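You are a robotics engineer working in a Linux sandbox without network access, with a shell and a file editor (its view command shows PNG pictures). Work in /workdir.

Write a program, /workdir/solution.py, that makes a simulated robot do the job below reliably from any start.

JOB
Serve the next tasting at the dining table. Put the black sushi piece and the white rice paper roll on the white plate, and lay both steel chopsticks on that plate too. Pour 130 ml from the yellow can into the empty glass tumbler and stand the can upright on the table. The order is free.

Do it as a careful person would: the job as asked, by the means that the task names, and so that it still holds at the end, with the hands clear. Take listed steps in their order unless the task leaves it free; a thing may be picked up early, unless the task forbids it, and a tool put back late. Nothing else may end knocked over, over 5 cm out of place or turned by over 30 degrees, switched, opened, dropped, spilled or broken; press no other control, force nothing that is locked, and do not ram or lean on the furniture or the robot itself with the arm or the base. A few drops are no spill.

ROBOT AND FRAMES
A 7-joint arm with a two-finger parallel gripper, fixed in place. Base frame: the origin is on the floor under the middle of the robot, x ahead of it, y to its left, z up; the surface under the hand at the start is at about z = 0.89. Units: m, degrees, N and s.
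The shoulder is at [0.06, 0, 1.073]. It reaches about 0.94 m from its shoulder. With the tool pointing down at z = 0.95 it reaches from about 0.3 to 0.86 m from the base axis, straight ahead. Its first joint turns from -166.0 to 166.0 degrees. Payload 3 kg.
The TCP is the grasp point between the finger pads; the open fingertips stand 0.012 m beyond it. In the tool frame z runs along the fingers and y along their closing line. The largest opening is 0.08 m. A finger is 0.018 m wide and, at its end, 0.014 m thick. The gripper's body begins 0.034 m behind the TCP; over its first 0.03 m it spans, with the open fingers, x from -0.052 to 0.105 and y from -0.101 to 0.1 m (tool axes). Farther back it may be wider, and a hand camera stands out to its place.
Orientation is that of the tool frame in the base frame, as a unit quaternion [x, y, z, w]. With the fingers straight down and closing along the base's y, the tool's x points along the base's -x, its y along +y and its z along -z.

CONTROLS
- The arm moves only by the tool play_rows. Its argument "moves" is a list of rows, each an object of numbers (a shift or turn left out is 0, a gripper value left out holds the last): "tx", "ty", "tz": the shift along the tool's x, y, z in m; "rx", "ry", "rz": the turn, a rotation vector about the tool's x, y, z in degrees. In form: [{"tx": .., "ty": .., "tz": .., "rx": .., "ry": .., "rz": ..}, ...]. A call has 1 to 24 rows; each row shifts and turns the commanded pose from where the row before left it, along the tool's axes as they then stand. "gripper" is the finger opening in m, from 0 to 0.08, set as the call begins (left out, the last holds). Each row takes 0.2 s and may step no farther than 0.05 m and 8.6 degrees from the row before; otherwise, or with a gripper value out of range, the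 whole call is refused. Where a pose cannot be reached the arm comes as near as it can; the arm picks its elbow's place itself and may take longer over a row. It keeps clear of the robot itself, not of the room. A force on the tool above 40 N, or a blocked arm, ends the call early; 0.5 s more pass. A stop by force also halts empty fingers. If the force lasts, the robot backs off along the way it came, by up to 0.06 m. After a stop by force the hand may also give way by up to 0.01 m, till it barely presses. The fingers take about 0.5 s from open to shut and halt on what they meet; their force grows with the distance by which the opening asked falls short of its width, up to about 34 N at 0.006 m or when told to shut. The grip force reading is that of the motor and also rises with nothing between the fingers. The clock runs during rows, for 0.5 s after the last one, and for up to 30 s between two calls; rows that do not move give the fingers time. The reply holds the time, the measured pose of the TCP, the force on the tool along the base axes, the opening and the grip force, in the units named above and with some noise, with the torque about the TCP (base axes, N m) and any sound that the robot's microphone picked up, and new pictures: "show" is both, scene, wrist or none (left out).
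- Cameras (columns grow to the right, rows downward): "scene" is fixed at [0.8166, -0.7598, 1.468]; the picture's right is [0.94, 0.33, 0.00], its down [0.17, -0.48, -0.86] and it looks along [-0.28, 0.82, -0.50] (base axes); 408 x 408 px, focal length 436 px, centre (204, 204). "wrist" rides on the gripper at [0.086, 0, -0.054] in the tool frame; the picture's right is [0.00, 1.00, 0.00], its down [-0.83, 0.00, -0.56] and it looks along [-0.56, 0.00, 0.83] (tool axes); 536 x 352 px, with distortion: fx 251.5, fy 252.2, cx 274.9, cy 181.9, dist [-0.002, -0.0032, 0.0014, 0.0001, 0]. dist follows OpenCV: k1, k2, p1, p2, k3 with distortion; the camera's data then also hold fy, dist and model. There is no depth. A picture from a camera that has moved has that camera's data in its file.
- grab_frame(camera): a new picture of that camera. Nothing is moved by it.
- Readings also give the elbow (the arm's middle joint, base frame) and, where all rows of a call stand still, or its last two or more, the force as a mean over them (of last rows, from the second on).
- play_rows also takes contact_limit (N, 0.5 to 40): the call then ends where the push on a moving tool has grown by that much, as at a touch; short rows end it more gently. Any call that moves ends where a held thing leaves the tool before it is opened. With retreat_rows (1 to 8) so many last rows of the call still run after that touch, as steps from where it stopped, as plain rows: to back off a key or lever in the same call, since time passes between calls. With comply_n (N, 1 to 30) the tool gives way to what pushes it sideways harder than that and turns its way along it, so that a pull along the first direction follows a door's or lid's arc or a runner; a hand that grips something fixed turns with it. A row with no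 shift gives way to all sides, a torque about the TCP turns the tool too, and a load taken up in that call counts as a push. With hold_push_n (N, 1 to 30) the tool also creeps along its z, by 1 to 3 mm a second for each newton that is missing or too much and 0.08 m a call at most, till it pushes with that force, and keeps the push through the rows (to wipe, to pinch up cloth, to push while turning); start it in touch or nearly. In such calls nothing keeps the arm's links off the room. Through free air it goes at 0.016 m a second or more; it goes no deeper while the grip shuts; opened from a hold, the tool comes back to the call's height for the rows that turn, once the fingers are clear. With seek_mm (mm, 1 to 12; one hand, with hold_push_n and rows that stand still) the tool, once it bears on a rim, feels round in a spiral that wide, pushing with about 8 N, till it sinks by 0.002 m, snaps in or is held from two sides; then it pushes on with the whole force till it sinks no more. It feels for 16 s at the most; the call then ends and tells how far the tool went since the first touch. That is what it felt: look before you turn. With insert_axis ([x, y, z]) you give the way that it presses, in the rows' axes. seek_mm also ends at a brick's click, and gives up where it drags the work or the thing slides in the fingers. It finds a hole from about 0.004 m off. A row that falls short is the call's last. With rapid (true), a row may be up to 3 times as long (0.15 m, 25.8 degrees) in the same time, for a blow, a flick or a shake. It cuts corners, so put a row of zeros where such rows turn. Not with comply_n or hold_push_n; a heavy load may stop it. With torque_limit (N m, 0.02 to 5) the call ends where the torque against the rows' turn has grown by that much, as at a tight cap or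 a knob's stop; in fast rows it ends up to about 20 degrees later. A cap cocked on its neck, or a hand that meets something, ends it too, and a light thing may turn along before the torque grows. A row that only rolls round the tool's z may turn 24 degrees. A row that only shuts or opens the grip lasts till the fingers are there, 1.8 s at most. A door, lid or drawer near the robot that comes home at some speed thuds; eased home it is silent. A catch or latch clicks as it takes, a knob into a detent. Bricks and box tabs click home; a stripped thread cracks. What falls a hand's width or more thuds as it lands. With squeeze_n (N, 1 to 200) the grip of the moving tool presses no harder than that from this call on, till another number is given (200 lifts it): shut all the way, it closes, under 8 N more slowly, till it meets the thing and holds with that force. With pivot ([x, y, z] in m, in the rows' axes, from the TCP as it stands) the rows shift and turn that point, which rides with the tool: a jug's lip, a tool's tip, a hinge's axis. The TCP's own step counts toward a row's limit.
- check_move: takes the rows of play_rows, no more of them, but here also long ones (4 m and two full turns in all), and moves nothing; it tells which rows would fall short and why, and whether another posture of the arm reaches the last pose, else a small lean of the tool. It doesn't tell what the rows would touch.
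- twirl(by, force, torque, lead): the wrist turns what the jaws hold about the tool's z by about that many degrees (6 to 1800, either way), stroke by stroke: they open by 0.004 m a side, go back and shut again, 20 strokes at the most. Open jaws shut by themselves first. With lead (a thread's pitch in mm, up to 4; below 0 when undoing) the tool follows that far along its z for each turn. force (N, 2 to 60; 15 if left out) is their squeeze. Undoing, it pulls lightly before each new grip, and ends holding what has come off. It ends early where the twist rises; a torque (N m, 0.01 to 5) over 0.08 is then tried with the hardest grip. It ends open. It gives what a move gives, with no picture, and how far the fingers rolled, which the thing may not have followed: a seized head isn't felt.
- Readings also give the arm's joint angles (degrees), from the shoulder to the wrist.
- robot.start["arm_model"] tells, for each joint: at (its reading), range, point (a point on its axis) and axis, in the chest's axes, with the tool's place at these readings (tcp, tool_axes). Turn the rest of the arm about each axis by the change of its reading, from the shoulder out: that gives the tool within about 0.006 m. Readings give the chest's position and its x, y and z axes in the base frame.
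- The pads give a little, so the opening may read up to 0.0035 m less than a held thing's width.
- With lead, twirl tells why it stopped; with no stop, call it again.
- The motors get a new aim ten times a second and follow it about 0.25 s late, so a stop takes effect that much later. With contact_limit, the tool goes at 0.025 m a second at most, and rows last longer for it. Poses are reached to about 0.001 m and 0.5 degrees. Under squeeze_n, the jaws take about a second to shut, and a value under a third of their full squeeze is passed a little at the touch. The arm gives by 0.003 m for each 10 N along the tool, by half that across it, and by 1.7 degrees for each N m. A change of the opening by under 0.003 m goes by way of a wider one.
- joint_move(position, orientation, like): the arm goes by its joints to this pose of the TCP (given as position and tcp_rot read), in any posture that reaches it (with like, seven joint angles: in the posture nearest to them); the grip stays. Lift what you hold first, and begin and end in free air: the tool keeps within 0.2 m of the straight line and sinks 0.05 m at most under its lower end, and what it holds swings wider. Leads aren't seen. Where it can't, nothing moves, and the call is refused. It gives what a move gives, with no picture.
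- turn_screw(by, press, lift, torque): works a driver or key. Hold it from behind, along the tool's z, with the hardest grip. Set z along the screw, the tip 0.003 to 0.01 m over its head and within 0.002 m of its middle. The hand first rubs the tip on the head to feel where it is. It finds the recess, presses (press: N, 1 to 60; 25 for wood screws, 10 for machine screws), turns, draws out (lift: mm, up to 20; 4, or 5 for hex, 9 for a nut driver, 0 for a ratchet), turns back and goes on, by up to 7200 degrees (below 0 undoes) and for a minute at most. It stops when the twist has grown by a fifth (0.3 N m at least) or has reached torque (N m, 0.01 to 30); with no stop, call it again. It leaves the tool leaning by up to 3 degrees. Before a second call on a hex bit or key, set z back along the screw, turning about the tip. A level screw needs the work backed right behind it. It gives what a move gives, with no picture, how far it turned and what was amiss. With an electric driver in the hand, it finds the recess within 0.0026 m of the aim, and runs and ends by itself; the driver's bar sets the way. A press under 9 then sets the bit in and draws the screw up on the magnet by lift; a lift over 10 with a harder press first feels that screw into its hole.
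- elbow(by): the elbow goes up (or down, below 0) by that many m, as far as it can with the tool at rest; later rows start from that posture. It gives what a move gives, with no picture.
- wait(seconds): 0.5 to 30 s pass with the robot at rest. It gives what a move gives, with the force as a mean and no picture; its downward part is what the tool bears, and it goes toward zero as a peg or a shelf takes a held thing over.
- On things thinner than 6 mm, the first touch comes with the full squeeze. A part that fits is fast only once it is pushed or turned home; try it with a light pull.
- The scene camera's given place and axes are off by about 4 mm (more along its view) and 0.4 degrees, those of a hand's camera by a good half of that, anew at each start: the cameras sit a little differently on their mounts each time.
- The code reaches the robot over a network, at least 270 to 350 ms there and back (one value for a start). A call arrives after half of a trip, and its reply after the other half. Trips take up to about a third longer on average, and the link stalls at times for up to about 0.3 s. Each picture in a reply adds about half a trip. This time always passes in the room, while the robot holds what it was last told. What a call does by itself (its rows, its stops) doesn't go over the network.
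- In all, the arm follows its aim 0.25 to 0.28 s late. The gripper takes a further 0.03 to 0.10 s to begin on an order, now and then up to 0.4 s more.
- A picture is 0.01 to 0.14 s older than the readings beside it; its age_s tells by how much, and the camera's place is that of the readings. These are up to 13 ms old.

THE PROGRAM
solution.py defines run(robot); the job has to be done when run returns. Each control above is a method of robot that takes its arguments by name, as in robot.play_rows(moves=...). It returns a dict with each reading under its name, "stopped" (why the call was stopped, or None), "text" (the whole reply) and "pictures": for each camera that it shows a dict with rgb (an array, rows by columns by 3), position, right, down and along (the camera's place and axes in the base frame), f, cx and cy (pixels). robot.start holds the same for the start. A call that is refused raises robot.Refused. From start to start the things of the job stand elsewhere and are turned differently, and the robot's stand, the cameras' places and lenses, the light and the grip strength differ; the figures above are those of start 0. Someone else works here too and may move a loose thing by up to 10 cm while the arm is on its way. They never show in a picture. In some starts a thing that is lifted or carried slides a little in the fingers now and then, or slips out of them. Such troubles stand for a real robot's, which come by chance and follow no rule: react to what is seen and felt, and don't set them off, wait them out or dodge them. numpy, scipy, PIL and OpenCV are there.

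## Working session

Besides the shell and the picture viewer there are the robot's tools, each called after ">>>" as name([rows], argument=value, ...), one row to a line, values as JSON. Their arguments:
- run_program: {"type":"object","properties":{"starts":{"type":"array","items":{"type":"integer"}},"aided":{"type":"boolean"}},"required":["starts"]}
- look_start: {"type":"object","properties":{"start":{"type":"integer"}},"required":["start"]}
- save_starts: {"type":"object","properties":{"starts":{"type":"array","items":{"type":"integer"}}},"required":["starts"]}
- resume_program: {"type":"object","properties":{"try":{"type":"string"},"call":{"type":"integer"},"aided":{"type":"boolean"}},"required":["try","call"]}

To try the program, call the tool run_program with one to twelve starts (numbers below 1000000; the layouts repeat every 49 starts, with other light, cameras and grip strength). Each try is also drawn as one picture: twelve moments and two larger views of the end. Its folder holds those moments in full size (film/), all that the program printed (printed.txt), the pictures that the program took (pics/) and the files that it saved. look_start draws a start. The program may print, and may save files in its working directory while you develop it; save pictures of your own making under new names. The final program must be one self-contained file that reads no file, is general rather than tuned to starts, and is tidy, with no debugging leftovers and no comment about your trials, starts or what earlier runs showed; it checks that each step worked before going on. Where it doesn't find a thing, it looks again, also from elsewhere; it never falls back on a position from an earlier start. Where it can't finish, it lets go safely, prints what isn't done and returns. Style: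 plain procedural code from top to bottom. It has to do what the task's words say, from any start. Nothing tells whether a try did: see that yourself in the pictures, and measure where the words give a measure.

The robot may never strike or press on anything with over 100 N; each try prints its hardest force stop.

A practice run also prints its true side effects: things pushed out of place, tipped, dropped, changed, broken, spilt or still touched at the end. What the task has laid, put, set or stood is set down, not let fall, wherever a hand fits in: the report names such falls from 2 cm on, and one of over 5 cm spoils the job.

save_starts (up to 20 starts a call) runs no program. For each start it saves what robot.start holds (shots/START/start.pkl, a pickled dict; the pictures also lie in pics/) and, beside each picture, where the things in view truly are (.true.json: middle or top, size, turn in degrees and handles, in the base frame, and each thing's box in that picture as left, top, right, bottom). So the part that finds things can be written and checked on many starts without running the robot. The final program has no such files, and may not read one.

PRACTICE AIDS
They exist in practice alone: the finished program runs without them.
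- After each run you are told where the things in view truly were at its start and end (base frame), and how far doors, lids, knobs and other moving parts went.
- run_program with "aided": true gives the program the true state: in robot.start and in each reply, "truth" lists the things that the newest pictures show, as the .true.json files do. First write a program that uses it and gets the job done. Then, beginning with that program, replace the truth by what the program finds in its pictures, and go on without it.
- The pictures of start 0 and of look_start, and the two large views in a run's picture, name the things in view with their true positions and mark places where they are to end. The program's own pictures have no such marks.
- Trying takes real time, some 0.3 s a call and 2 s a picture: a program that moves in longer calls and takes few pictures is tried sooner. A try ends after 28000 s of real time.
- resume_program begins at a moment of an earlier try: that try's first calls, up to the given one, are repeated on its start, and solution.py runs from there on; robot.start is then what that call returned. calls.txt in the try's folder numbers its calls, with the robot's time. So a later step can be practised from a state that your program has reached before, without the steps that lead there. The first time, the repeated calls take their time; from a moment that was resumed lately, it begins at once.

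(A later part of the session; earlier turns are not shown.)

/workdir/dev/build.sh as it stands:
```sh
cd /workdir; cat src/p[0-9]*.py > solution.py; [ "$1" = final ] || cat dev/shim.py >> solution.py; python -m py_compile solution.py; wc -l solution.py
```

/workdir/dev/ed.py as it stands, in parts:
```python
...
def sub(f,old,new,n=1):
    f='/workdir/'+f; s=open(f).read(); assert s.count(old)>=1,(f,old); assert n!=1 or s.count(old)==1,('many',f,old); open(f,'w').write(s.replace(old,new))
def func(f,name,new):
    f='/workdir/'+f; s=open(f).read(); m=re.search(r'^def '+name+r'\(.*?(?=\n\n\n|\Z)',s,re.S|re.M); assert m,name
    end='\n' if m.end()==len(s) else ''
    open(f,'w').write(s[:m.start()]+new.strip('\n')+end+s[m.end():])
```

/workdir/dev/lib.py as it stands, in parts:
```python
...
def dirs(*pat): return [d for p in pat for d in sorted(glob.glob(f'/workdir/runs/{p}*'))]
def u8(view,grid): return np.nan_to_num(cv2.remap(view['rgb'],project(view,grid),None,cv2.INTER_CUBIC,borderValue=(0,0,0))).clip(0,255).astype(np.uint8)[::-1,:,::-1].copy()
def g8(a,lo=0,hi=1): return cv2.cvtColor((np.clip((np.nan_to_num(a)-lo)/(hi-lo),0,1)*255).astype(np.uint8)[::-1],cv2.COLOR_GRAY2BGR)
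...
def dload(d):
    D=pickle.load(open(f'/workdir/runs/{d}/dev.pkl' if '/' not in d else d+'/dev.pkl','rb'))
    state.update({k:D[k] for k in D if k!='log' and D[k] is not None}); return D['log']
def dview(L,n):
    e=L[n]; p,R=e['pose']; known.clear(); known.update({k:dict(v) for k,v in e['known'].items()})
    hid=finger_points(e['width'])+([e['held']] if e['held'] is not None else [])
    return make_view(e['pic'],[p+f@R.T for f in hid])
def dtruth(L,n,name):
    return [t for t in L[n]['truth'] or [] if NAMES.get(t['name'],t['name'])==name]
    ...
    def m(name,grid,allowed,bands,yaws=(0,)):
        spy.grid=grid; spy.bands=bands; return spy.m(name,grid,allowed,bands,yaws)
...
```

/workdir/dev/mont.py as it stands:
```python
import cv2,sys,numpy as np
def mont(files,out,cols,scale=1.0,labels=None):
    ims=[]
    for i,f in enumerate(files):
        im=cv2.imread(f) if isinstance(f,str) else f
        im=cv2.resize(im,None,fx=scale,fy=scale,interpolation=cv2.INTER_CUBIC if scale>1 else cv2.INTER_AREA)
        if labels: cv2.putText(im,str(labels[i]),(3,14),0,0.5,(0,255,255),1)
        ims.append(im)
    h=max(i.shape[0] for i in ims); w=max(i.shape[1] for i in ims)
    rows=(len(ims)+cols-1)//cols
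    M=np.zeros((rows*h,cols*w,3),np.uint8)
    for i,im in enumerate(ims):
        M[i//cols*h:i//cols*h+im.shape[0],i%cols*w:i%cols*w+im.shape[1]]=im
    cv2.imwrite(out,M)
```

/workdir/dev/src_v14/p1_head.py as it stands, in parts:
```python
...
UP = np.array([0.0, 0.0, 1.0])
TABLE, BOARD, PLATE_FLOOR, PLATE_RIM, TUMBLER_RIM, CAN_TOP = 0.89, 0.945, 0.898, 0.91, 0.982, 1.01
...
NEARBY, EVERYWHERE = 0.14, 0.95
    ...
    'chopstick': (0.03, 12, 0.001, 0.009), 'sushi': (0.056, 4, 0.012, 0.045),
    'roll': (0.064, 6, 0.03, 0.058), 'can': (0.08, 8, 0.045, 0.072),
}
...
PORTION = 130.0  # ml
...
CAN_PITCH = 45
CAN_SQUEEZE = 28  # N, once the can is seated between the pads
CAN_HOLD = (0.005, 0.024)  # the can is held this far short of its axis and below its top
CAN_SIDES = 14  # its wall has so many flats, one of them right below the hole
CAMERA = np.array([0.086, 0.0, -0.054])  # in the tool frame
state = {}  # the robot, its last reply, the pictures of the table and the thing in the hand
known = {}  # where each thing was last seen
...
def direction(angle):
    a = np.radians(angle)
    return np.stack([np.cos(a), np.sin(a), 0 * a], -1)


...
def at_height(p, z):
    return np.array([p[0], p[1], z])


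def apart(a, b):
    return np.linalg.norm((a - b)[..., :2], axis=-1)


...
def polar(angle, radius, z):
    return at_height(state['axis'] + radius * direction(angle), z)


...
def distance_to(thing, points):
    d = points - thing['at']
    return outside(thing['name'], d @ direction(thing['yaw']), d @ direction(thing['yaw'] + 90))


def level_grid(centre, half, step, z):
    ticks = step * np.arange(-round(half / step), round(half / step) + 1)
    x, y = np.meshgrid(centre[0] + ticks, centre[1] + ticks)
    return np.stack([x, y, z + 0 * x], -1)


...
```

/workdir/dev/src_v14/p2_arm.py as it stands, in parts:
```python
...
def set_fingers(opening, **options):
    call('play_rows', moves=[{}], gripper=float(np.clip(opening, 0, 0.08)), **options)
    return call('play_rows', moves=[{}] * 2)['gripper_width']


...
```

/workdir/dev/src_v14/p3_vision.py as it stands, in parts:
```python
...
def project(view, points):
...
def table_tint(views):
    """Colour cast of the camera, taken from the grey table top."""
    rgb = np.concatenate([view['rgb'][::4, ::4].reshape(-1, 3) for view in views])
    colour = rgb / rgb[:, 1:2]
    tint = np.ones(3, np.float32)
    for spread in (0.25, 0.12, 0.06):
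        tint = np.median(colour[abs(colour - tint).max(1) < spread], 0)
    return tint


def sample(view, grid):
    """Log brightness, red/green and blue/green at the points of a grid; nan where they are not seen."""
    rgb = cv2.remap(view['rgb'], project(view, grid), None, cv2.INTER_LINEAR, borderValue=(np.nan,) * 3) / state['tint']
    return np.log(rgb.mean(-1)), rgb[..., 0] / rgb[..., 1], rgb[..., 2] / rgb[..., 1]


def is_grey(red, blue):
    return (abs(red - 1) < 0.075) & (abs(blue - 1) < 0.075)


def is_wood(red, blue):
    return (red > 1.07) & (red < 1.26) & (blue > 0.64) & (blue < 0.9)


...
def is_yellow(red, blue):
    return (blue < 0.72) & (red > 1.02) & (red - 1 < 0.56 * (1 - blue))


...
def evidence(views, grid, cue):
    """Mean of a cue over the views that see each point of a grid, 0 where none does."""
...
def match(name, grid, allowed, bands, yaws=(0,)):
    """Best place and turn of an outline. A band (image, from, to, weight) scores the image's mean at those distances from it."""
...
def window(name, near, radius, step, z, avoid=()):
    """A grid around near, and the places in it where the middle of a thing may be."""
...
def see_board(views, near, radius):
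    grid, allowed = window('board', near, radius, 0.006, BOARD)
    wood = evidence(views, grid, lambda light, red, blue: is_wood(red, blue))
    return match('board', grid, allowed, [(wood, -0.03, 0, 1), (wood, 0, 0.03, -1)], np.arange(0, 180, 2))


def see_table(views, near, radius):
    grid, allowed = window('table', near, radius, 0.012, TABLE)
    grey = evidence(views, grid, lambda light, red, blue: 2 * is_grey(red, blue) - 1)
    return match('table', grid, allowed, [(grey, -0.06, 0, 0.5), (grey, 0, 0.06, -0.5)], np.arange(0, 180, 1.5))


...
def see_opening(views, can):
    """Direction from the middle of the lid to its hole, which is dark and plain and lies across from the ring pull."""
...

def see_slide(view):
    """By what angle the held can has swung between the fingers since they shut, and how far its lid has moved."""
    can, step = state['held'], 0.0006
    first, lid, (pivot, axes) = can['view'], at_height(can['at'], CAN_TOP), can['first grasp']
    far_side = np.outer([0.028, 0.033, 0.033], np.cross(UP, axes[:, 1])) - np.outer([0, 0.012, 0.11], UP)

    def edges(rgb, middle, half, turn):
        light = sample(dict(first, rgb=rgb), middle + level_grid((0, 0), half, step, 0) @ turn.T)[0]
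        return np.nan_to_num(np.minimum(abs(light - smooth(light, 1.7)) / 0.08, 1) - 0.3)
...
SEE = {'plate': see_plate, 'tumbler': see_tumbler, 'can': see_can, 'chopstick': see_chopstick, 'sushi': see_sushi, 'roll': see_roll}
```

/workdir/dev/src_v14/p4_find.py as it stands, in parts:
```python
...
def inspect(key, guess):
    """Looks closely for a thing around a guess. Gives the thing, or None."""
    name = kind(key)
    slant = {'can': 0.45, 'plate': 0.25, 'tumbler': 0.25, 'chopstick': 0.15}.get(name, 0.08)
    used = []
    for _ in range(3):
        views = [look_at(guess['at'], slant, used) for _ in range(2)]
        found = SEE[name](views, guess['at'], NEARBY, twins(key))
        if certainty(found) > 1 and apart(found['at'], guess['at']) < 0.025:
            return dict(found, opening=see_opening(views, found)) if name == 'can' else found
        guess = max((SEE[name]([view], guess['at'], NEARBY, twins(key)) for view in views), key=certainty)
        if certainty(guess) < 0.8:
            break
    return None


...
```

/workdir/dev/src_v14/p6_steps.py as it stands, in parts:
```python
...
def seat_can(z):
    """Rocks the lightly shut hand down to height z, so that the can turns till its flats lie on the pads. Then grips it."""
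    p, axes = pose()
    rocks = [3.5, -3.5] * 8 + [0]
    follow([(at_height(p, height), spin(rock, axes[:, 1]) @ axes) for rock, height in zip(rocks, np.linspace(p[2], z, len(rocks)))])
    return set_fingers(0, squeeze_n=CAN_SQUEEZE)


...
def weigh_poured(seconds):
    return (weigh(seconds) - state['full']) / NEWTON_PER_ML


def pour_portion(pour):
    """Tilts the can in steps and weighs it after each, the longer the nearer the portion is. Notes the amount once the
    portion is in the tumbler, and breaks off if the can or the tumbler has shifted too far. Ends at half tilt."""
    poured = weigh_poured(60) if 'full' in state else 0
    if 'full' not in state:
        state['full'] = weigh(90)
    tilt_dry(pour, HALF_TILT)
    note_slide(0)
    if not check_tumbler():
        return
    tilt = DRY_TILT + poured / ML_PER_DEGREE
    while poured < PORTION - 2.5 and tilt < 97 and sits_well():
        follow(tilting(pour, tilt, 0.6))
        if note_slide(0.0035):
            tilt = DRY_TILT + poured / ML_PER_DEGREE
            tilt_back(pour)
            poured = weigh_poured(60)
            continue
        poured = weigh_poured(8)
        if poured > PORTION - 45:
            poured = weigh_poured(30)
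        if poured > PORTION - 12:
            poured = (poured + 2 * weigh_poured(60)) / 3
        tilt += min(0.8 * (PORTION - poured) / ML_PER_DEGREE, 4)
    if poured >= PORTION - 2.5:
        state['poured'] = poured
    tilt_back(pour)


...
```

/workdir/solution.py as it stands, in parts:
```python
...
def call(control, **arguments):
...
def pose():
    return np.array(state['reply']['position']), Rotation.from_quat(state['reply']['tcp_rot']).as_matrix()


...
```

View /workdir/dev/m1.png

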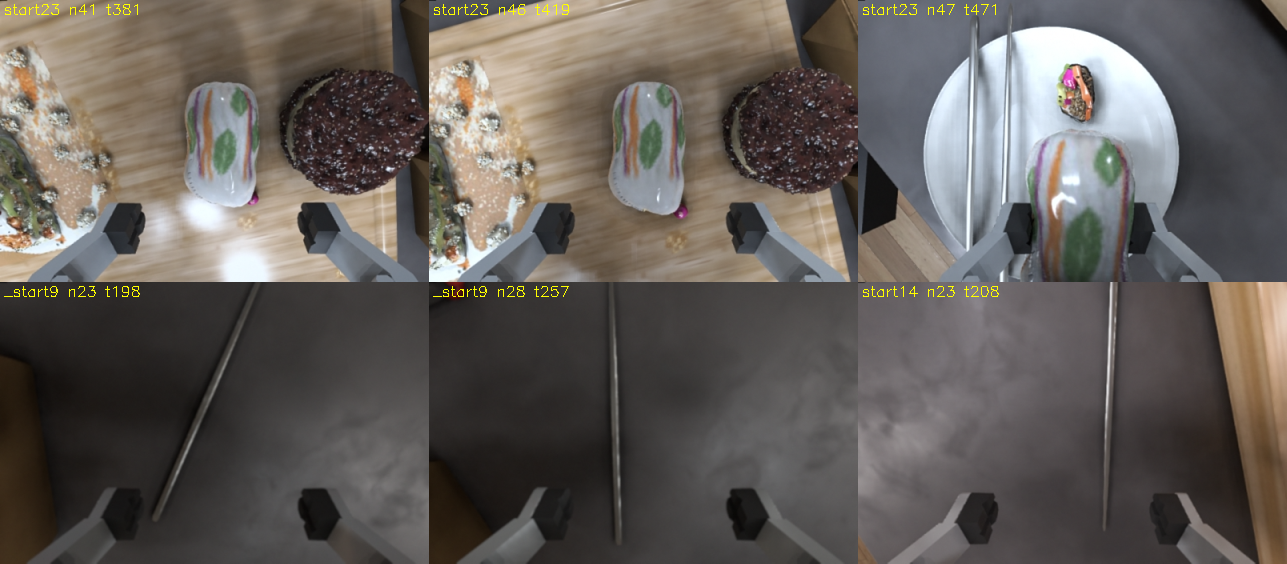

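```bash
cd /workdir && grep -h -B1 "did not get hold of the chop" runs/0[12]*/log.txt | cut -c1-150; cat > dev/t_board.py <<'E'
exec(open('dev/lib.py').read())
import re
from multiprocessing import Pool
def one(d):
    L=dload(d); state['mount']=np.zeros(6); known.clear()
    views=[]
    for n in range(8):
        if L[n]['pose'][0][2]>1.2: views.append(dview(L,n))
    known.clear(); state['tint']=table_tint(views)
    b=see_board(views,polar(0,.4,TABLE),.8); t=see_table(views,b['at'],.4)
    tr=[x for n in range(len(L)) for x in dtruth(L,n,'board')]
    e=apart(np.array(tr[0]['centre']),b['at']) if tr else -1
    # the best false match
    grid,allowed=window('board',polar(0,.4,TABLE),.8,.006,BOARD); allowed&=apart(grid,b['at'])>0.05
    wood=evidence(views,grid,lambda l,r,bl:is_wood(r,bl))
    f=match('board',grid,allowed,[(wood,-.03,0,1),(wood,0,.03,-1)],np.arange(0,180,4))
    return d[-14:],round(b['score'],2),round(f['score'],2),round(e*1000),round(t['score'],2),state['tint'].round(2)
with Pool(4) as p:
    for r in p.imap(one,[d for d in dirs('013','016','018','019','024') if os.path.exists(d+'/dev.pkl')]): print(*r)
E
nproc; timeout 560 python dev/t_board.py
```

```text
 190.8 lower_to_touch 0.902 0.02 2 -> None [ 0.7077 -0.125   0.9022] 0.0296 
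 197.1 TROUBLE in pick the fingers did not get hold of the chopstick [ 0.7079 -0.1247  0.9033] 0.0299
--
 118.6 lower_to_touch 0.902 0.02 2 -> None [ 0.6361 -0.1335  0.9022] 0.0299 
 124.5 TROUBLE in pick the fingers did not get hold of the chopstick [ 0.636  -0.134   0.9023] 0.0301
--
 305.0 lower_to_touch 0.904354492739362 0.02 2 -> None [ 0.8972 -0.2086  0.9046] 0.0795 
 314.1 TROUBLE in pick the fingers did not get hold of the chopstick [ 0.8976 -0.2079  0.9076] 0.0793
--
 286.9 lower_to_touch 0.904354492739362 0.02 2 -> None [0.5089 0.0918 0.9047] 0.0802 
 297.2 TROUBLE in pick the fingers did not get hold of the chopstick [0.5094 0.0913 0.908 ] 0.08
--
 111.4 lower_to_touch 0.9033805266351489 0.02 2 -> None [ 0.5235 -0.0944  0.904 ] 0.0302 
 117.4 TROUBLE in pick the fingers did not get hold of the chopstick [ 0.5237 -0.094   0.904 ] 0.0299
--
 113.7 lower_to_touch 0.902 0.02 2 -> None [ 0.6121 -0.1163  0.9024] 0.0302 
 119.7 TROUBLE in pick the fingers did not get hold of the chopstick [ 0.6121 -0.1164  0.9024] 0.0301
--
 239.1 lower_to_touch 0.902 0.02 2 -> None [ 0.3135 -0.2905  0.9023] 0.0297 
 245.2 TROUBLE in pick the fingers did not get hold of the chopstick [ 0.3144 -0.2906  0.9024] 0.0298
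--
 224.7 lower_to_touch 0.904354492739362 0.02 2 -> None [0.5092 0.0947 0.9047] 0.0797 
 235.6 TROUBLE in pick the fingers did not get hold of the chopstick [0.5101 0.0947 0.908 ] 0.0798
--
 214.6 lower_to_touch 0.904354492739362 0.02 2 -> None [ 0.9    -0.1954  0.9046] 0.0793 
 223.7 TROUBLE in pick the fingers did not get hold of the chopstick [ 0.9006 -0.1947  0.9086] 0.0789
2
uns/013_start1 0.7 0.42 2 0.44 [1.07 1.   0.93]
ns/013_start14 0.73 0.46 4 0.48 [1.07 1.   1.01]
ns/013_start19 0.74 0.43 5 0.43 [1.   1.   1.07]
uns/013_start3 0.7 0.43 2 0.44 [1.08 1.   0.98]
ns/013_start32 0.73 0.43 3 0.46 [1.12 1.   0.94]
uns/013_start4 0.71 0.42 5 0.49 [1.13 1.   0.95]
uns/013_start5 0.74 0.45 3 0.47 [1.05 1.   0.97]
uns/013_start6 0.76 0.46 6 0.48 [1.15 1.   0.94]
uns/013_start8 0.73 0.44 2 0.46 [1.08 1.   1.01]
uns/013_start9 0.71 0.44 2 0.45 [1.03 1.   0.99]
ns/016_start14 0.74 0.46 4 0.48 [1.07 1.   1.01]
ns/016_start19 0.74 0.44 5 0.43 [1.   1.   1.07]
ns/016_start29 0.61 0.38 2 0.46 [1.15 1.   0.93]
uns/016_start5 0.74 0.45 3 0.47 [1.05 1.   0.97]
uns/016_start7 0.74 0.46 1 0.48 [1.07 1.   0.94]
uns/016_start9 0.71 0.44 2 0.45 [1.03 1.   0.99]
ns/018_start13 0.73 0.42 5 0.45 [1.06 1.   0.99]
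ns/018_start14 0.73 0.46 5 0.48 [1.07 1.   1.01]
ns/018_start16 0.76 0.47 1 0.46 [0.94 1.   1.06]
ns/018_start21 0.72 0.42 5 0.5 [1.03 1.   1.  ]
ns/018_start22 0.67 0.4 4 0.43 [1.05 1.   1.02]
ns/018_start32 0.72 0.43 3 0.46 [1.12 1.   0.94]
ns/019_start23 0.74 0.45 5 0.46 [0.97 1.   1.09]
ns/019_start24 0.74 0.45 2 0.49 [1.09 1.   0.97]
ns/019_start25 0.7 0.44 3 0.45 [1.08 1.   0.95]
ns/019_start27 0.6 0.36 5 0.47 [1.06 1.   0.99]
ns/019_start28 0.72 0.44 3 0.45 [1.04 1.   1.03]
ns/019_start30 0.73 0.44 3 0.47 [1.04 1.   1.  ]
ns/019_start31 0.77 0.44 3 0.45 [1.08 1.   1.  ]
ns/019_start33 0.71 0.44 4 0.47 [1.1  1.   0.94]
ns/024_start14 0.73 0.46 5 0.48 [1.07 1.   1.01]
ns/024_start21 0.72 0.42 5 0.5 [1.03 1.   1.  ]
ns/024_start23 0.74 0.45 5 0.46 [0.97 1.   1.09]
ns/024_start27 0.59 0.36 5 0.47 [1.06 1.   0.99]
ns/024_start76 0.4 0.36 1 0.44 [1.11 1.   0.97]
uns/024_start9 0.71 0.44 2 0.45 [1.03 1.   0.99]
```

```bash
cd /workdir && cat > dev/t_wood.py <<'E'
exec(open('dev/lib.py').read())
ims=[]
for d in ['024_start76','024_start27','016_start29','024_start9']:
    L=dload(d); state['mount']=np.zeros(6)
    views=[dview(L,n) for n in range(8)]
    b=L[-1]['known']['board']; known.clear(); state['tint']=table_tint(views)
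    grid=level_grid(b['at'],0.36,0.003,BOARD); inside=distance_to(b,grid)<-0.01
    best=sorted(views,key=lambda v:-(np.isfinite(sample(v,grid)[0])&inside).sum())
    for v in best[:3]:
        l,r,bl=sample(v,grid); m=inside&np.isfinite(l)
        print(d,m.mean().round(2),'light',np.percentile(np.exp(l[m]),[20,50,80]).round(),'red',np.percentile(r[m],[10,30,50,70,90]).round(2),'blue',np.percentile(bl[m],[10,30,50,70,90]).round(2))
    ims+= [u8(best[0],grid),u8(best[1],grid),g8(evidence(views,grid,lambda l,r,b:is_wood(r,b)))]
mont(ims,'dev/m1.png',6,0.85,['']*len(ims))
E
python dev/t_wood.py
```

```text
024_start76 0.26 light [188. 208. 224.] red [0.91 1.   1.05 1.1  1.16] blue [0.75 0.79 0.81 0.83 0.94]
024_start76 0.18 light [196. 212. 228.] red [0.9  0.98 1.02 1.07 1.14] blue [0.74 0.79 0.81 0.83 0.99]
024_start76 0.11 light [178. 195. 208.] red [1.03 1.1  1.13 1.14 1.18] blue [0.73 0.77 0.79 0.81 0.84]
024_start27 0.26 light [184. 209. 225.] red [0.96 1.06 1.11 1.14 1.19] blue [0.75 0.79 0.81 0.83 0.93]
024_start27 0.18 light [198. 215. 231.] red [0.95 1.02 1.08 1.12 1.17] blue [0.75 0.79 0.81 0.83 0.98]
024_start27 0.11 light [175. 191. 206.] red [1.1  1.13 1.14 1.16 1.19] blue [0.73 0.77 0.79 0.81 0.84]
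016_start29 0.24 light [163. 183. 200.] red [1.01 1.09 1.12 1.14 1.18] blue [0.74 0.78 0.81 0.83 0.92]
016_start29 0.21 light [173. 191. 206.] red [0.92 1.07 1.11 1.13 1.17] blue [0.74 0.78 0.81 0.83 0.97]
016_start29 0.06 light [151. 169. 183.] red [1.1  1.12 1.13 1.15 1.18] blue [0.74 0.77 0.79 0.81 0.84]
024_start9 0.24 light [132. 148. 162.] red [1.07 1.13 1.14 1.16 1.2 ] blue [0.75 0.79 0.81 0.83 0.91]
024_start9 0.18 light [148. 161. 176.] red [1.   1.12 1.14 1.15 1.19] blue [0.75 0.79 0.81 0.84 0.95]
024_start9 0.08 light [125. 136. 145.] red [1.12 1.14 1.15 1.17 1.2 ] blue [0.73 0.77 0.79 0.81 0.83]
```

View /workdir/dev/m1.png

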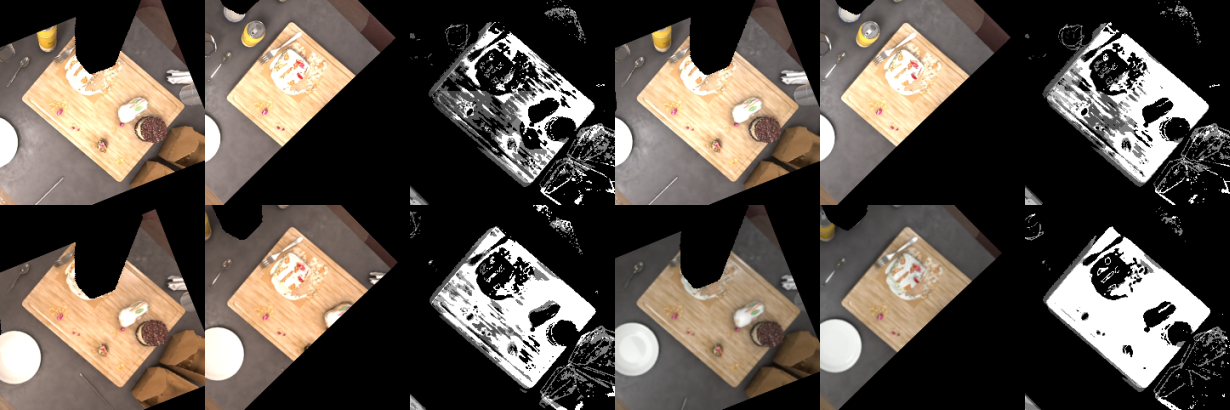

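```bash
cd /workdir && awk '$2>215 && $2<240' runs/024_start14/calls.txt; cat > dev/exp_aside.py <<'E'

def run(robot):
    state.update(robot=robot, reply=robot.start, held=None, mount=np.zeros(6), blocked=[], doubted=[], laid=set())
    def rep(tag):
        r = robot.grab_frame(camera='wrist')
        t = [t for t in r.get('truth') or [] if 'chop' in t['name']]
        p, axes = pose()
        print(tag, p, state['reply']['gripper_width'], state['reply']['finger_force'], state['reply']['ft_force'], [(((x['centre'] - p) @ axes * 1000).round(), x['yaw'], x['centre'][2]) for x in t], state['reply']['stopped'])
    rep('start')
    for w in STEPS:
        r = call('play_rows', moves=[{}], gripper=w, squeeze_n=12)
        print(r['text'][-300:].replace('\n', ' | ') if r['stopped'] else '', end='')
        rep(w)
    call('play_rows', moves=[{}] * 2); rep('end')
E
cat src/p[0-9]*.py dev/exp_aside.py > solution.py; echo "STEPS = (0.06, 0.045, 0.03, 0.015, 0.008, 0)" >> solution.py
```

```text
79 215.3 s play_rows
80 216.6 s play_rows
81 220.6 s play_rows
82 221.9 s play_rows
83 224.7 s play_rows
84 230.7 s play_rows
85 232.0 s play_rows
86 234.3 s play_rows
87 235.6 s play_rows
88 238.5 s play_rows
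89 239.7 s play_rows
```

>>> resume_program(try="024_start14", call=83, aided=true)

```text
start 14: the program ran to its end; ended at 236 s after 15 calls; force stops 0; side effects: chopstick is still touched; picture: runs/028_start14/film.png
truly, at the start (base frame, m): steel chopstick middle [0.521, 0.125, 0.893], turned -61.0 degrees; side plate middle [0.238, 0.209, 0.9], turned 108.0 degrees; steel chopstick middle [0.572, -0.144, 0.893], turned -73.0 degrees; sushi piece middle [0.657, 0.185, 0.958]; rice paper roll middle [0.759, 0.31, 0.966]; sparkling water can middle [0.548, 0.661, 0.95], turned 24.0 degrees; tumbler middle [0.057, 0.371, 0.936], turned 121.0 degrees; dessert takeaway box front flap middle [0.838, -0.036, 0.982], turned to 100.0 degrees (shut 0.0, open 100.0); dessert takeaway box left flap middle [0.814, 0.072, 0.98], turned to 88.0 degrees (shut 0.0, open 100.0); pickled cabbage bit middle [0.579, 0.241, 0.948], turned -45.0 degrees; pickled cabbage bit middle [0.559, 0.247, 0.949], turned -45.0 degrees
truly, at the end (base frame, m): steel chopstick middle [0.502, 0.115, 0.893], turned -69.0 degrees; side plate middle [0.238, 0.209, 0.9], turned 108.0 degrees; steel chopstick middle [0.219, 0.262, 0.913], turned 19.0 degrees; sushi piece middle [0.657, 0.185, 0.958]; rice paper roll middle [0.759, 0.31, 0.966]; sparkling water can middle [0.548, 0.661, 0.95], turned 24.0 degrees; tumbler middle [0.057, 0.371, 0.936], turned 121.0 degrees; bamboo serving board middle [0.667, 0.337, 0.917], turned -40.0 degrees; dessert takeaway box left flap middle [0.814, 0.072, 0.98], turned to 88.0 degrees (shut 0.0, open 100.0); chocolate cookie sandwich middle [0.818, 0.243, 0.965]; dessert takeaway box front flap middle [0.838, -0.036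, 0.982], turned to 100.0 degrees (shut 0.0, open 100.0); brown paper liner middle [0.618, 0.454, 0.945]; courgette lasagne middle [0.597, 0.458, 0.963]; dessert takeaway box middle [0.881, 0.023, 0.922], turned -36.0 degrees; teaspoon middle [0.35, 0.463, 0.897], turned 51.0 degrees; dessert takeaway box back flap middle [0.921, 0.077, 0.982], turned to 86.0 degrees (shut 0.0, open 100.0)
truly, parts that move: dessert takeaway box front flap turns from 0 (shut) to 100 (open) degrees: 100 at the start, 100 to 100 on the way, 100 at the end; dessert takeaway box left flap turns from 0 (shut) to 100 (open) degrees: 88 at the start, 88 to 88 on the way, 88 at the end; ring pull turns from 0 (shut) to 80 (open) degrees: 16 at the start, 16 to 16 on the way, 16 at the end; dessert takeaway box right flap turns from 0 (shut) to 100 (open) degrees: 104 at the start, 104 to 104 on the way, 104 at the end; dessert takeaway box back flap turns from 0 (shut) to 100 (open) degrees: 86 at the start, 86 to 86 on the way, 86 at the end; lasagne takeaway box front flap turns from 0 (shut) to 100 (open) degrees: 84 at the start, 84 to 84 on the way, 84 at the end; lasagne takeaway box left flap turns from 0 (shut) to 100 (open) degrees: 90 at the start, 90 to 90 on the way, 90 at the end
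start [0.5086 0.096  0.9046] 0.0796 0.1 [0.4, -0.3, 0.2] [(array([14., 25., 18.]), -61.0, 0.893), (array([ 270., -174.,   90.]), 19.0, 0.913)] stopped in row 9: the force on the tool changed by as much as was asked; the commanded pose now lies on the row's line, as far along as the tool got
0.06 [0.5087 0.096  0.9047] 0.0616 0.2 [0.0, -0.6, -0.4] [(array([14., 25., 18.]), -61.0, 0.893), (array([ 270., -174.,   90.]), 19.0, 0.913)] None
0.045 [0.5087 0.096  0.9047] 0.0452 0.0 [-0.3, 0.1, -0.5] [(array([15., 20., 18.]), -63.0, 0.893), (array([ 270., -174.,   90.]), 19.0, 0.913)] None
0.03 [0.5087 0.096  0.9047] 0.0304 0.1 [-0.1, 0.3, 0.4] [(array([14., 14., 18.]), -66.0, 0.893), (array([ 270., -174.,   90.]), 19.0, 0.913)] None
0.015 [0.5088 0.096  0.9048] 0.0152 0.1 [0.1, -1.1, 0.6] [(array([15.,  7., 18.]), -69.0, 0.893), (array([ 270., -175.,   89.]), 19.0, 0.913)] None
0.008 [0.5088 0.0959 0.9049] 0.0082 0.0 [0.1, 0.4, -0.2] [(array([15.,  5., 18.]), -70.0, 0.893), (array([ 270., -175.,   90.]), 19.0, 0.913)] None
0 [0.509  0.0956 0.9067] 0.0035 11.0 [1.0, -1.0, 4.4] [(array([14.,  3., 20.]), -69.0, 0.893), (array([ 270., -175.,   91.]), 19.0, 0.913)] None
end [0.5089 0.0956 0.9067] 0.0035 11.0 [0.7, -0.4, 3.9] [(array([14.,  3., 20.]), -69.0, 0.893), (array([ 270., -174.,   91.]), 19.0, 0.913)] None
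```

```bash
cd /workdir && cat dev/ed.py && python - <<'E'
exec(open('dev/ed.py').read())
sub('src/p1_head.py',"'can': (0.08, 8, 0.045, 0.072)","'can': (0.08, 8, 0.0603, 0.072)")
sub('src/p1_head.py',"CAN_SQUEEZE = 28  # N, once the can is seated between the pads\n","CAN_SQUEEZE = 28  # N, once the can is seated between the pads\nCAN_NECK = 0.057  # the fingers shut no further: snapping at the neck of a can that slips would flick it over\n")
sub('src/p6_steps.py',"return set_fingers(0, squeeze_n=CAN_SQUEEZE)","return set_fingers(CAN_NECK, squeeze_n=CAN_SQUEEZE)")
sub('src/p3_vision.py',"""    for spread in (0.25, 0.12, 0.06):
        tint = np.median(colour[abs(colour - tint).max(1) < spread], 0)""","""    for tolerance in (0.25, 0.12, 0.06):
        tint = np.median(colour[abs(colour - tint).max(1) < tolerance], 0)""")
func('src/p3_vision.py','sample','''def sample(view, grid):
    """Log brightness, red/green and blue/green at the points of a grid; nan where they are not seen.
    Where a pale colour is so bright that its red is cut off, that red is estimated from the blue."""
    raw = cv2.remap(view['rgb'], project(view, grid), None, cv2.INTER_LINEAR, borderValue=(np.nan,) * 3)
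    rgb = raw / state['tint']
    red, blue = rgb[..., 0] / rgb[..., 1], rgb[..., 2] / rgb[..., 1]
    cut_off = (raw[..., 0] > 250) & (blue > 0.72)
    return np.log(rgb.mean(-1)), np.where(cut_off, np.maximum(red, 1 + 0.75 * (1 - blue)), red), blue
''')
sub('src/p3_vision.py','def see_slide(view):','''def see_wall(view, can):
    """The share of yellow where a can that stands upright under this lid would show its wall."""
    d = view['position'] - can['at']
    side = direction(np.degrees(np.arctan2(d[1], d[0])) + np.arange(-60, 61, 5))
    light, red, blue = sample(view, at_height(can['at'], 0) + 0.032 * side + np.linspace(0.92, 0.99, 15)[:, None, None] * UP)
    return is_yellow(red, blue).sum() / max(1, np.isfinite(light).sum())


def see_slide(view):''')
E
cat > dev/t_wall.py <<'E'
exec(open('dev/lib.py').read())
import re
for d in dirs('016','018','019','024'):
    if not os.path.exists(d+'/dev.pkl'): continue
    L=dload(d); out=[]
    for m in re.finditer(r'see_can \[2v n(\d+)\] can \[\s*(\S+)\s+(\S+)\s*\] yaw 0 sc (\S+)',open(d+'/log.txt').read()):
        n=int(m[1]); c=dict(at=np.array([float(m[2]),float(m[3]),CAN_TOP]))
        if float(m[4])<0.2: continue
        t=dtruth(L,n,'can'); w=[see_wall(dview(L,k),c) for k in (n-1,n)]
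        out.append(f"{m[4]}:{w[0]:.2f},{w[1]:.2f}"+(f"(tilt{t[0]['tilt']})" if t and t[0]['tilt']>3 else ''))
    print(d[-11:],*out[:9])
E
python dev/t_wall.py
```

```text
import re
def sub(f,old,new,n=1):
    f='/workdir/'+f; s=open(f).read(); assert s.count(old)>=1,(f,old); assert n!=1 or s.count(old)==1,('many',f,old); open(f,'w').write(s.replace(old,new))
def func(f,name,new):
    f='/workdir/'+f; s=open(f).read(); m=re.search(r'^def '+name+r'\(.*?(?=\n\n\n|\Z)',s,re.S|re.M); assert m,name
    end='\n' if m.end()==len(s) else ''
    open(f,'w').write(s[:m.start()]+new.strip('\n')+end+s[m.end():])
016_start14 0.46:0.96,0.88 0.42:0.93,0.89 0.37:0.94,0.83 0.44:0.97,0.90
016_start19 0.44:0.93,0.99 0.43:0.94,0.98
016_start29 0.40:0.96,0.97 0.41:0.98,0.81
/016_start5 0.44:0.95,0.93 0.42:0.84,0.96 0.42:0.94,0.88
/016_start7 0.42:0.87,1.00 0.30:0.55,0.90
/016_start9 0.43:0.91,1.00 0.42:1.00,0.86 0.44:0.98,0.89 0.38:0.87,0.89 0.40:0.97,0.76
018_start13 0.44:0.90,0.97 0.43:0.99,0.89
018_start14 0.46:0.96,0.89 0.43:0.96,0.97 0.45:0.94,0.92
018_start16 0.44:0.98,0.89 0.43:0.95,1.00 0.44:0.92,0.90
018_start21 0.45:0.93,0.95 0.43:0.94,0.93 0.39:0.92,0.80
018_start22 0.42:0.87,1.00 0.34:0.63,0.96
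018_start32 0.46:0.99,0.98 0.36:0.81,0.95
019_start23 0.41:0.99,0.95 0.43:0.96,0.83
019_start24 0.44:0.93,0.92 0.43:0.94,0.90
019_start25 0.49:0.95,0.99 0.44:0.98,0.98 0.44:0.97,0.99
019_start27 0.36:0.95,0.92 0.44:1.00,0.96 0.44:0.99,0.98 0.43:1.00,0.96 0.44:1.00,0.94 0.43:1.00,0.95 0.44:1.00,0.93 0.43:1.00,0.94 0.44:1.00,0.93
019_start28 0.45:0.85,0.95 0.33:0.65,0.97
019_start30 0.46:0.91,0.99 0.43:0.99,1.00 0.36:0.97,0.85
019_start31 0.44:0.99,0.94 0.44:0.95,0.97 0.45:0.99,0.98 0.41:0.71,0.98
019_start33 0.46:1.00,0.94 0.43:0.91,0.99
024_start14 0.46:0.97,0.88 0.42:0.94,0.93 0.39:0.78,0.92
024_start21 0.44:0.92,0.95 0.20:0.50,0.83(tilt45) 0.21:0.42,0.79(tilt45) 0.34:0.00,0.11(tilt45) 0.20:0.00,0.00(tilt90) 0.20:0.00,0.00(tilt90)
024_start23 0.42:0.96,1.00 0.43:0.95,0.83
024_start27 0.40:0.98,0.90 0.42:0.93,0.99
024_start76 0.37:0.93,0.89 0.43:0.95,0.98
/024_start9 0.44:0.89,1.00 0.38:0.92,0.89
```

```bash
cd /workdir && python - <<'E'
exec(open('dev/ed.py').read())
func('src/p3_vision.py','see_wall','''def stands_upright(can, view):
    """Whether the yellow wall is seen right below the lid."""
    d = view['position'] - can['at']
    side = direction(np.degrees(np.arctan2(d[1], d[0])) + np.arange(-60, 61, 5))
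    light, red, blue = sample(view, can['at'] + 0.032 * side - np.linspace(0.02, 0.09, 15)[:, None, None] * UP)
    return is_yellow(red, blue).sum() >= 0.5 * np.isfinite(light).sum()
''')
sub('src/p4_find.py',"""            return dict(found, opening=see_opening(views, found)) if name == 'can' else found
""","""            if name != 'can':
                return found
            if all(stands_upright(found, view) for view in views):
                return dict(found, opening=see_opening(views, found))
""")
E
cat > dev/t_reg.py <<'E'
exec(open('dev/lib.py').read())
import re
from multiprocessing import Pool
def one(d):
    L=dload(d); out=[]
    for m in re.finditer(r'see_(roll|sushi|can|chopstick) \[2v n(\d+)\] \w+ \[\s*(\S+)\s+(\S+)\s*\] yaw (\S+) sc (\S+)',open(d+'/log.txt').read()):
        name,n=m[1],int(m[2])
        if name in SKIP: continue
        views=[dview(L,n-1),dview(L,n)]; old=np.array([float(m[3]),float(m[4]),0.9])
        r=SEE[name](views,old,NEARBY)
        t=dtruth(L,n,name); e=min([apart(np.array(x['centre']),r['at']) for x in t] or [-1]); e0=min([apart(np.array(x['centre']),old) for x in t] or [-1])
        out.append(f"{name} {m[6]}>{r['score']:.2f} e{e0*1000:.0f}>{e*1000:.0f}")
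    mount=state['mount']; state['mount']=np.zeros(6); views=[dview(L,n) for n in range(8) if L[n]['pose'][0][2]>1.2]; known.clear()
    b=see_board(views,polar(0,.4,TABLE),.8); t=see_table(views,b['at'],.4)
    return d[-11:],f"board {b['score']:.2f} table {t['score']:.2f} |",' | '.join(out[:8])
SKIP=('chopstick',)
with Pool(2) as p:
    for r in p.imap(one,[d for d in dirs(*sys.argv[1:]) if os.path.exists(d+'/dev.pkl')]): print(*r)
E
timeout 560 python dev/t_reg.py 024 016_start29 018_start22 018_start32 019_start33 019_start25
```

```text
024_start14 board 0.73 table 0.48 | sushi 1.17>1.17 e2>2 | sushi 1.28>1.28 e2>2 | roll 1.24>1.24 e1>1 | roll 0.92>0.92 e1>1 | can 0.46>0.47 e1>1 | can 0.42>0.43 e1>1 | can 0.39>0.39 e1>1 | sushi 1.22>1.22 e2>2
024_start21 board 0.72 table 0.50 | sushi 1.17>1.20 e2>2 | sushi 1.27>1.25 e1>1 | roll 1.25>1.25 e0>0 | roll 0.89>0.89 e3>3 | can 0.44>0.44 e1>1 | can 0.20>0.20 e48>48 | can 0.21>0.21 e50>50 | can 0.34>0.34 e51>51
024_start23 board 0.75 table 0.46 | sushi 1.17>1.17 e3>4 | sushi 1.25>1.25 e2>2 | roll 1.28>1.28 e1>1 | roll 1.27>1.27 e1>1 | roll 0.92>0.93 e2>2 | can 0.42>0.42 e0>0 | can 0.43>0.43 e1>1 | sushi 1.26>1.24 e3>3
024_start27 board 0.72 table 0.48 | sushi 1.16>1.20 e3>3 | sushi 1.27>1.27 e3>3 | roll 1.24>1.23 e0>0 | roll 0.95>0.90 e1>1 | can 0.40>0.41 e1>1 | can 0.42>0.43 e1>1 | sushi 1.27>1.27 e3>3 | roll 0.95>0.88 e1>1
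024_start76 board 0.70 table 0.47 | sushi 1.15>1.18 e3>3 | sushi 1.28>1.27 e2>1 | roll 1.24>1.24 e0>0 | roll 1.00>0.86 e2>3 | can 0.37>0.36 e1>1 | can 0.43>0.43 e0>0 | sushi 1.27>1.28 e3>3 | roll 1.04>0.91 e2>2
/024_start9 board 0.71 table 0.45 | sushi 1.21>1.21 e3>3 | sushi 1.28>1.28 e2>2 | roll 1.27>1.28 e0>0 | roll 1.29>1.28 e0>0 | roll 0.93>0.93 e3>3 | can 0.44>0.44 e1>1 | can 0.38>0.39 e1>1 | sushi 1.21>1.21 e3>3
016_start29 board 0.69 table 0.47 | sushi 1.18>1.20 e2>2 | sushi 1.23>1.27 e3>4 | roll 1.28>1.28 e1>1 | roll 1.11>0.87 e2>2 | can 0.40>0.40 e0>0 | can 0.41>0.41 e0>0 | sushi 1.28>1.28 e3>3 | roll 1.12>0.94 e3>3
018_start22 board 0.67 table 0.43 | sushi 1.19>1.20 e3>3 | sushi 1.25>1.25 e2>2 | roll 1.28>1.28 e1>1 | roll 0.93>0.93 e3>3 | can 0.42>0.43 e1>1 | can 0.34>0.34 e1>1 | sushi 1.25>1.25 e2>2 | roll 0.93>0.94 e3>3
018_start32 board 0.72 table 0.46 | sushi 1.17>1.17 e3>2 | sushi 1.28>1.28 e2>2 | roll 1.26>1.26 e1>1 | roll 0.96>0.97 e2>2 | can 0.46>0.47 e1>1 | can 0.36>0.37 e1>1 | sushi 1.28>1.28 e1>1 | roll 0.96>0.94 e2>2
019_start33 board 0.73 table 0.47 | sushi 1.25>1.24 e4>3 | sushi 1.28>1.27 e2>2 | roll 1.24>1.22 e2>2 | roll 0.96>0.95 e1>1 | can 0.46>0.46 e1>1 | can 0.43>0.43 e1>1 | sushi 1.23>1.24 e3>3 | roll 0.96>0.94 e1>1
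019_start25 board 0.70 table 0.45 | sushi 1.18>1.18 e3>3 | sushi 1.27>1.26 e3>3 | roll 1.20>1.21 e1>1 | roll 0.92>0.92 e2>2 | can 0.49>0.49 e1>1 | can 0.44>0.44 e1>1 | can 0.44>0.44 e1>1 | sushi 1.19>1.19 e3>2
```

```bash
cd /workdir && python - <<'E'
exec(open('dev/ed.py').read())
sub('src/p6_steps.py',"""        poured = weigh_poured(8)
        if poured > PORTION - 45:
            poured = weigh_poured(30)
        if poured > PORTION - 12:
""","""        before, poured = poured, weigh_poured(8)
        if max(before, poured) > PORTION - 45:
            poured = weigh_poured(30)
        if max(before, poured) > PORTION - 12:
""")
E
bash dev/build.sh
```

```text
1395 solution.py
```

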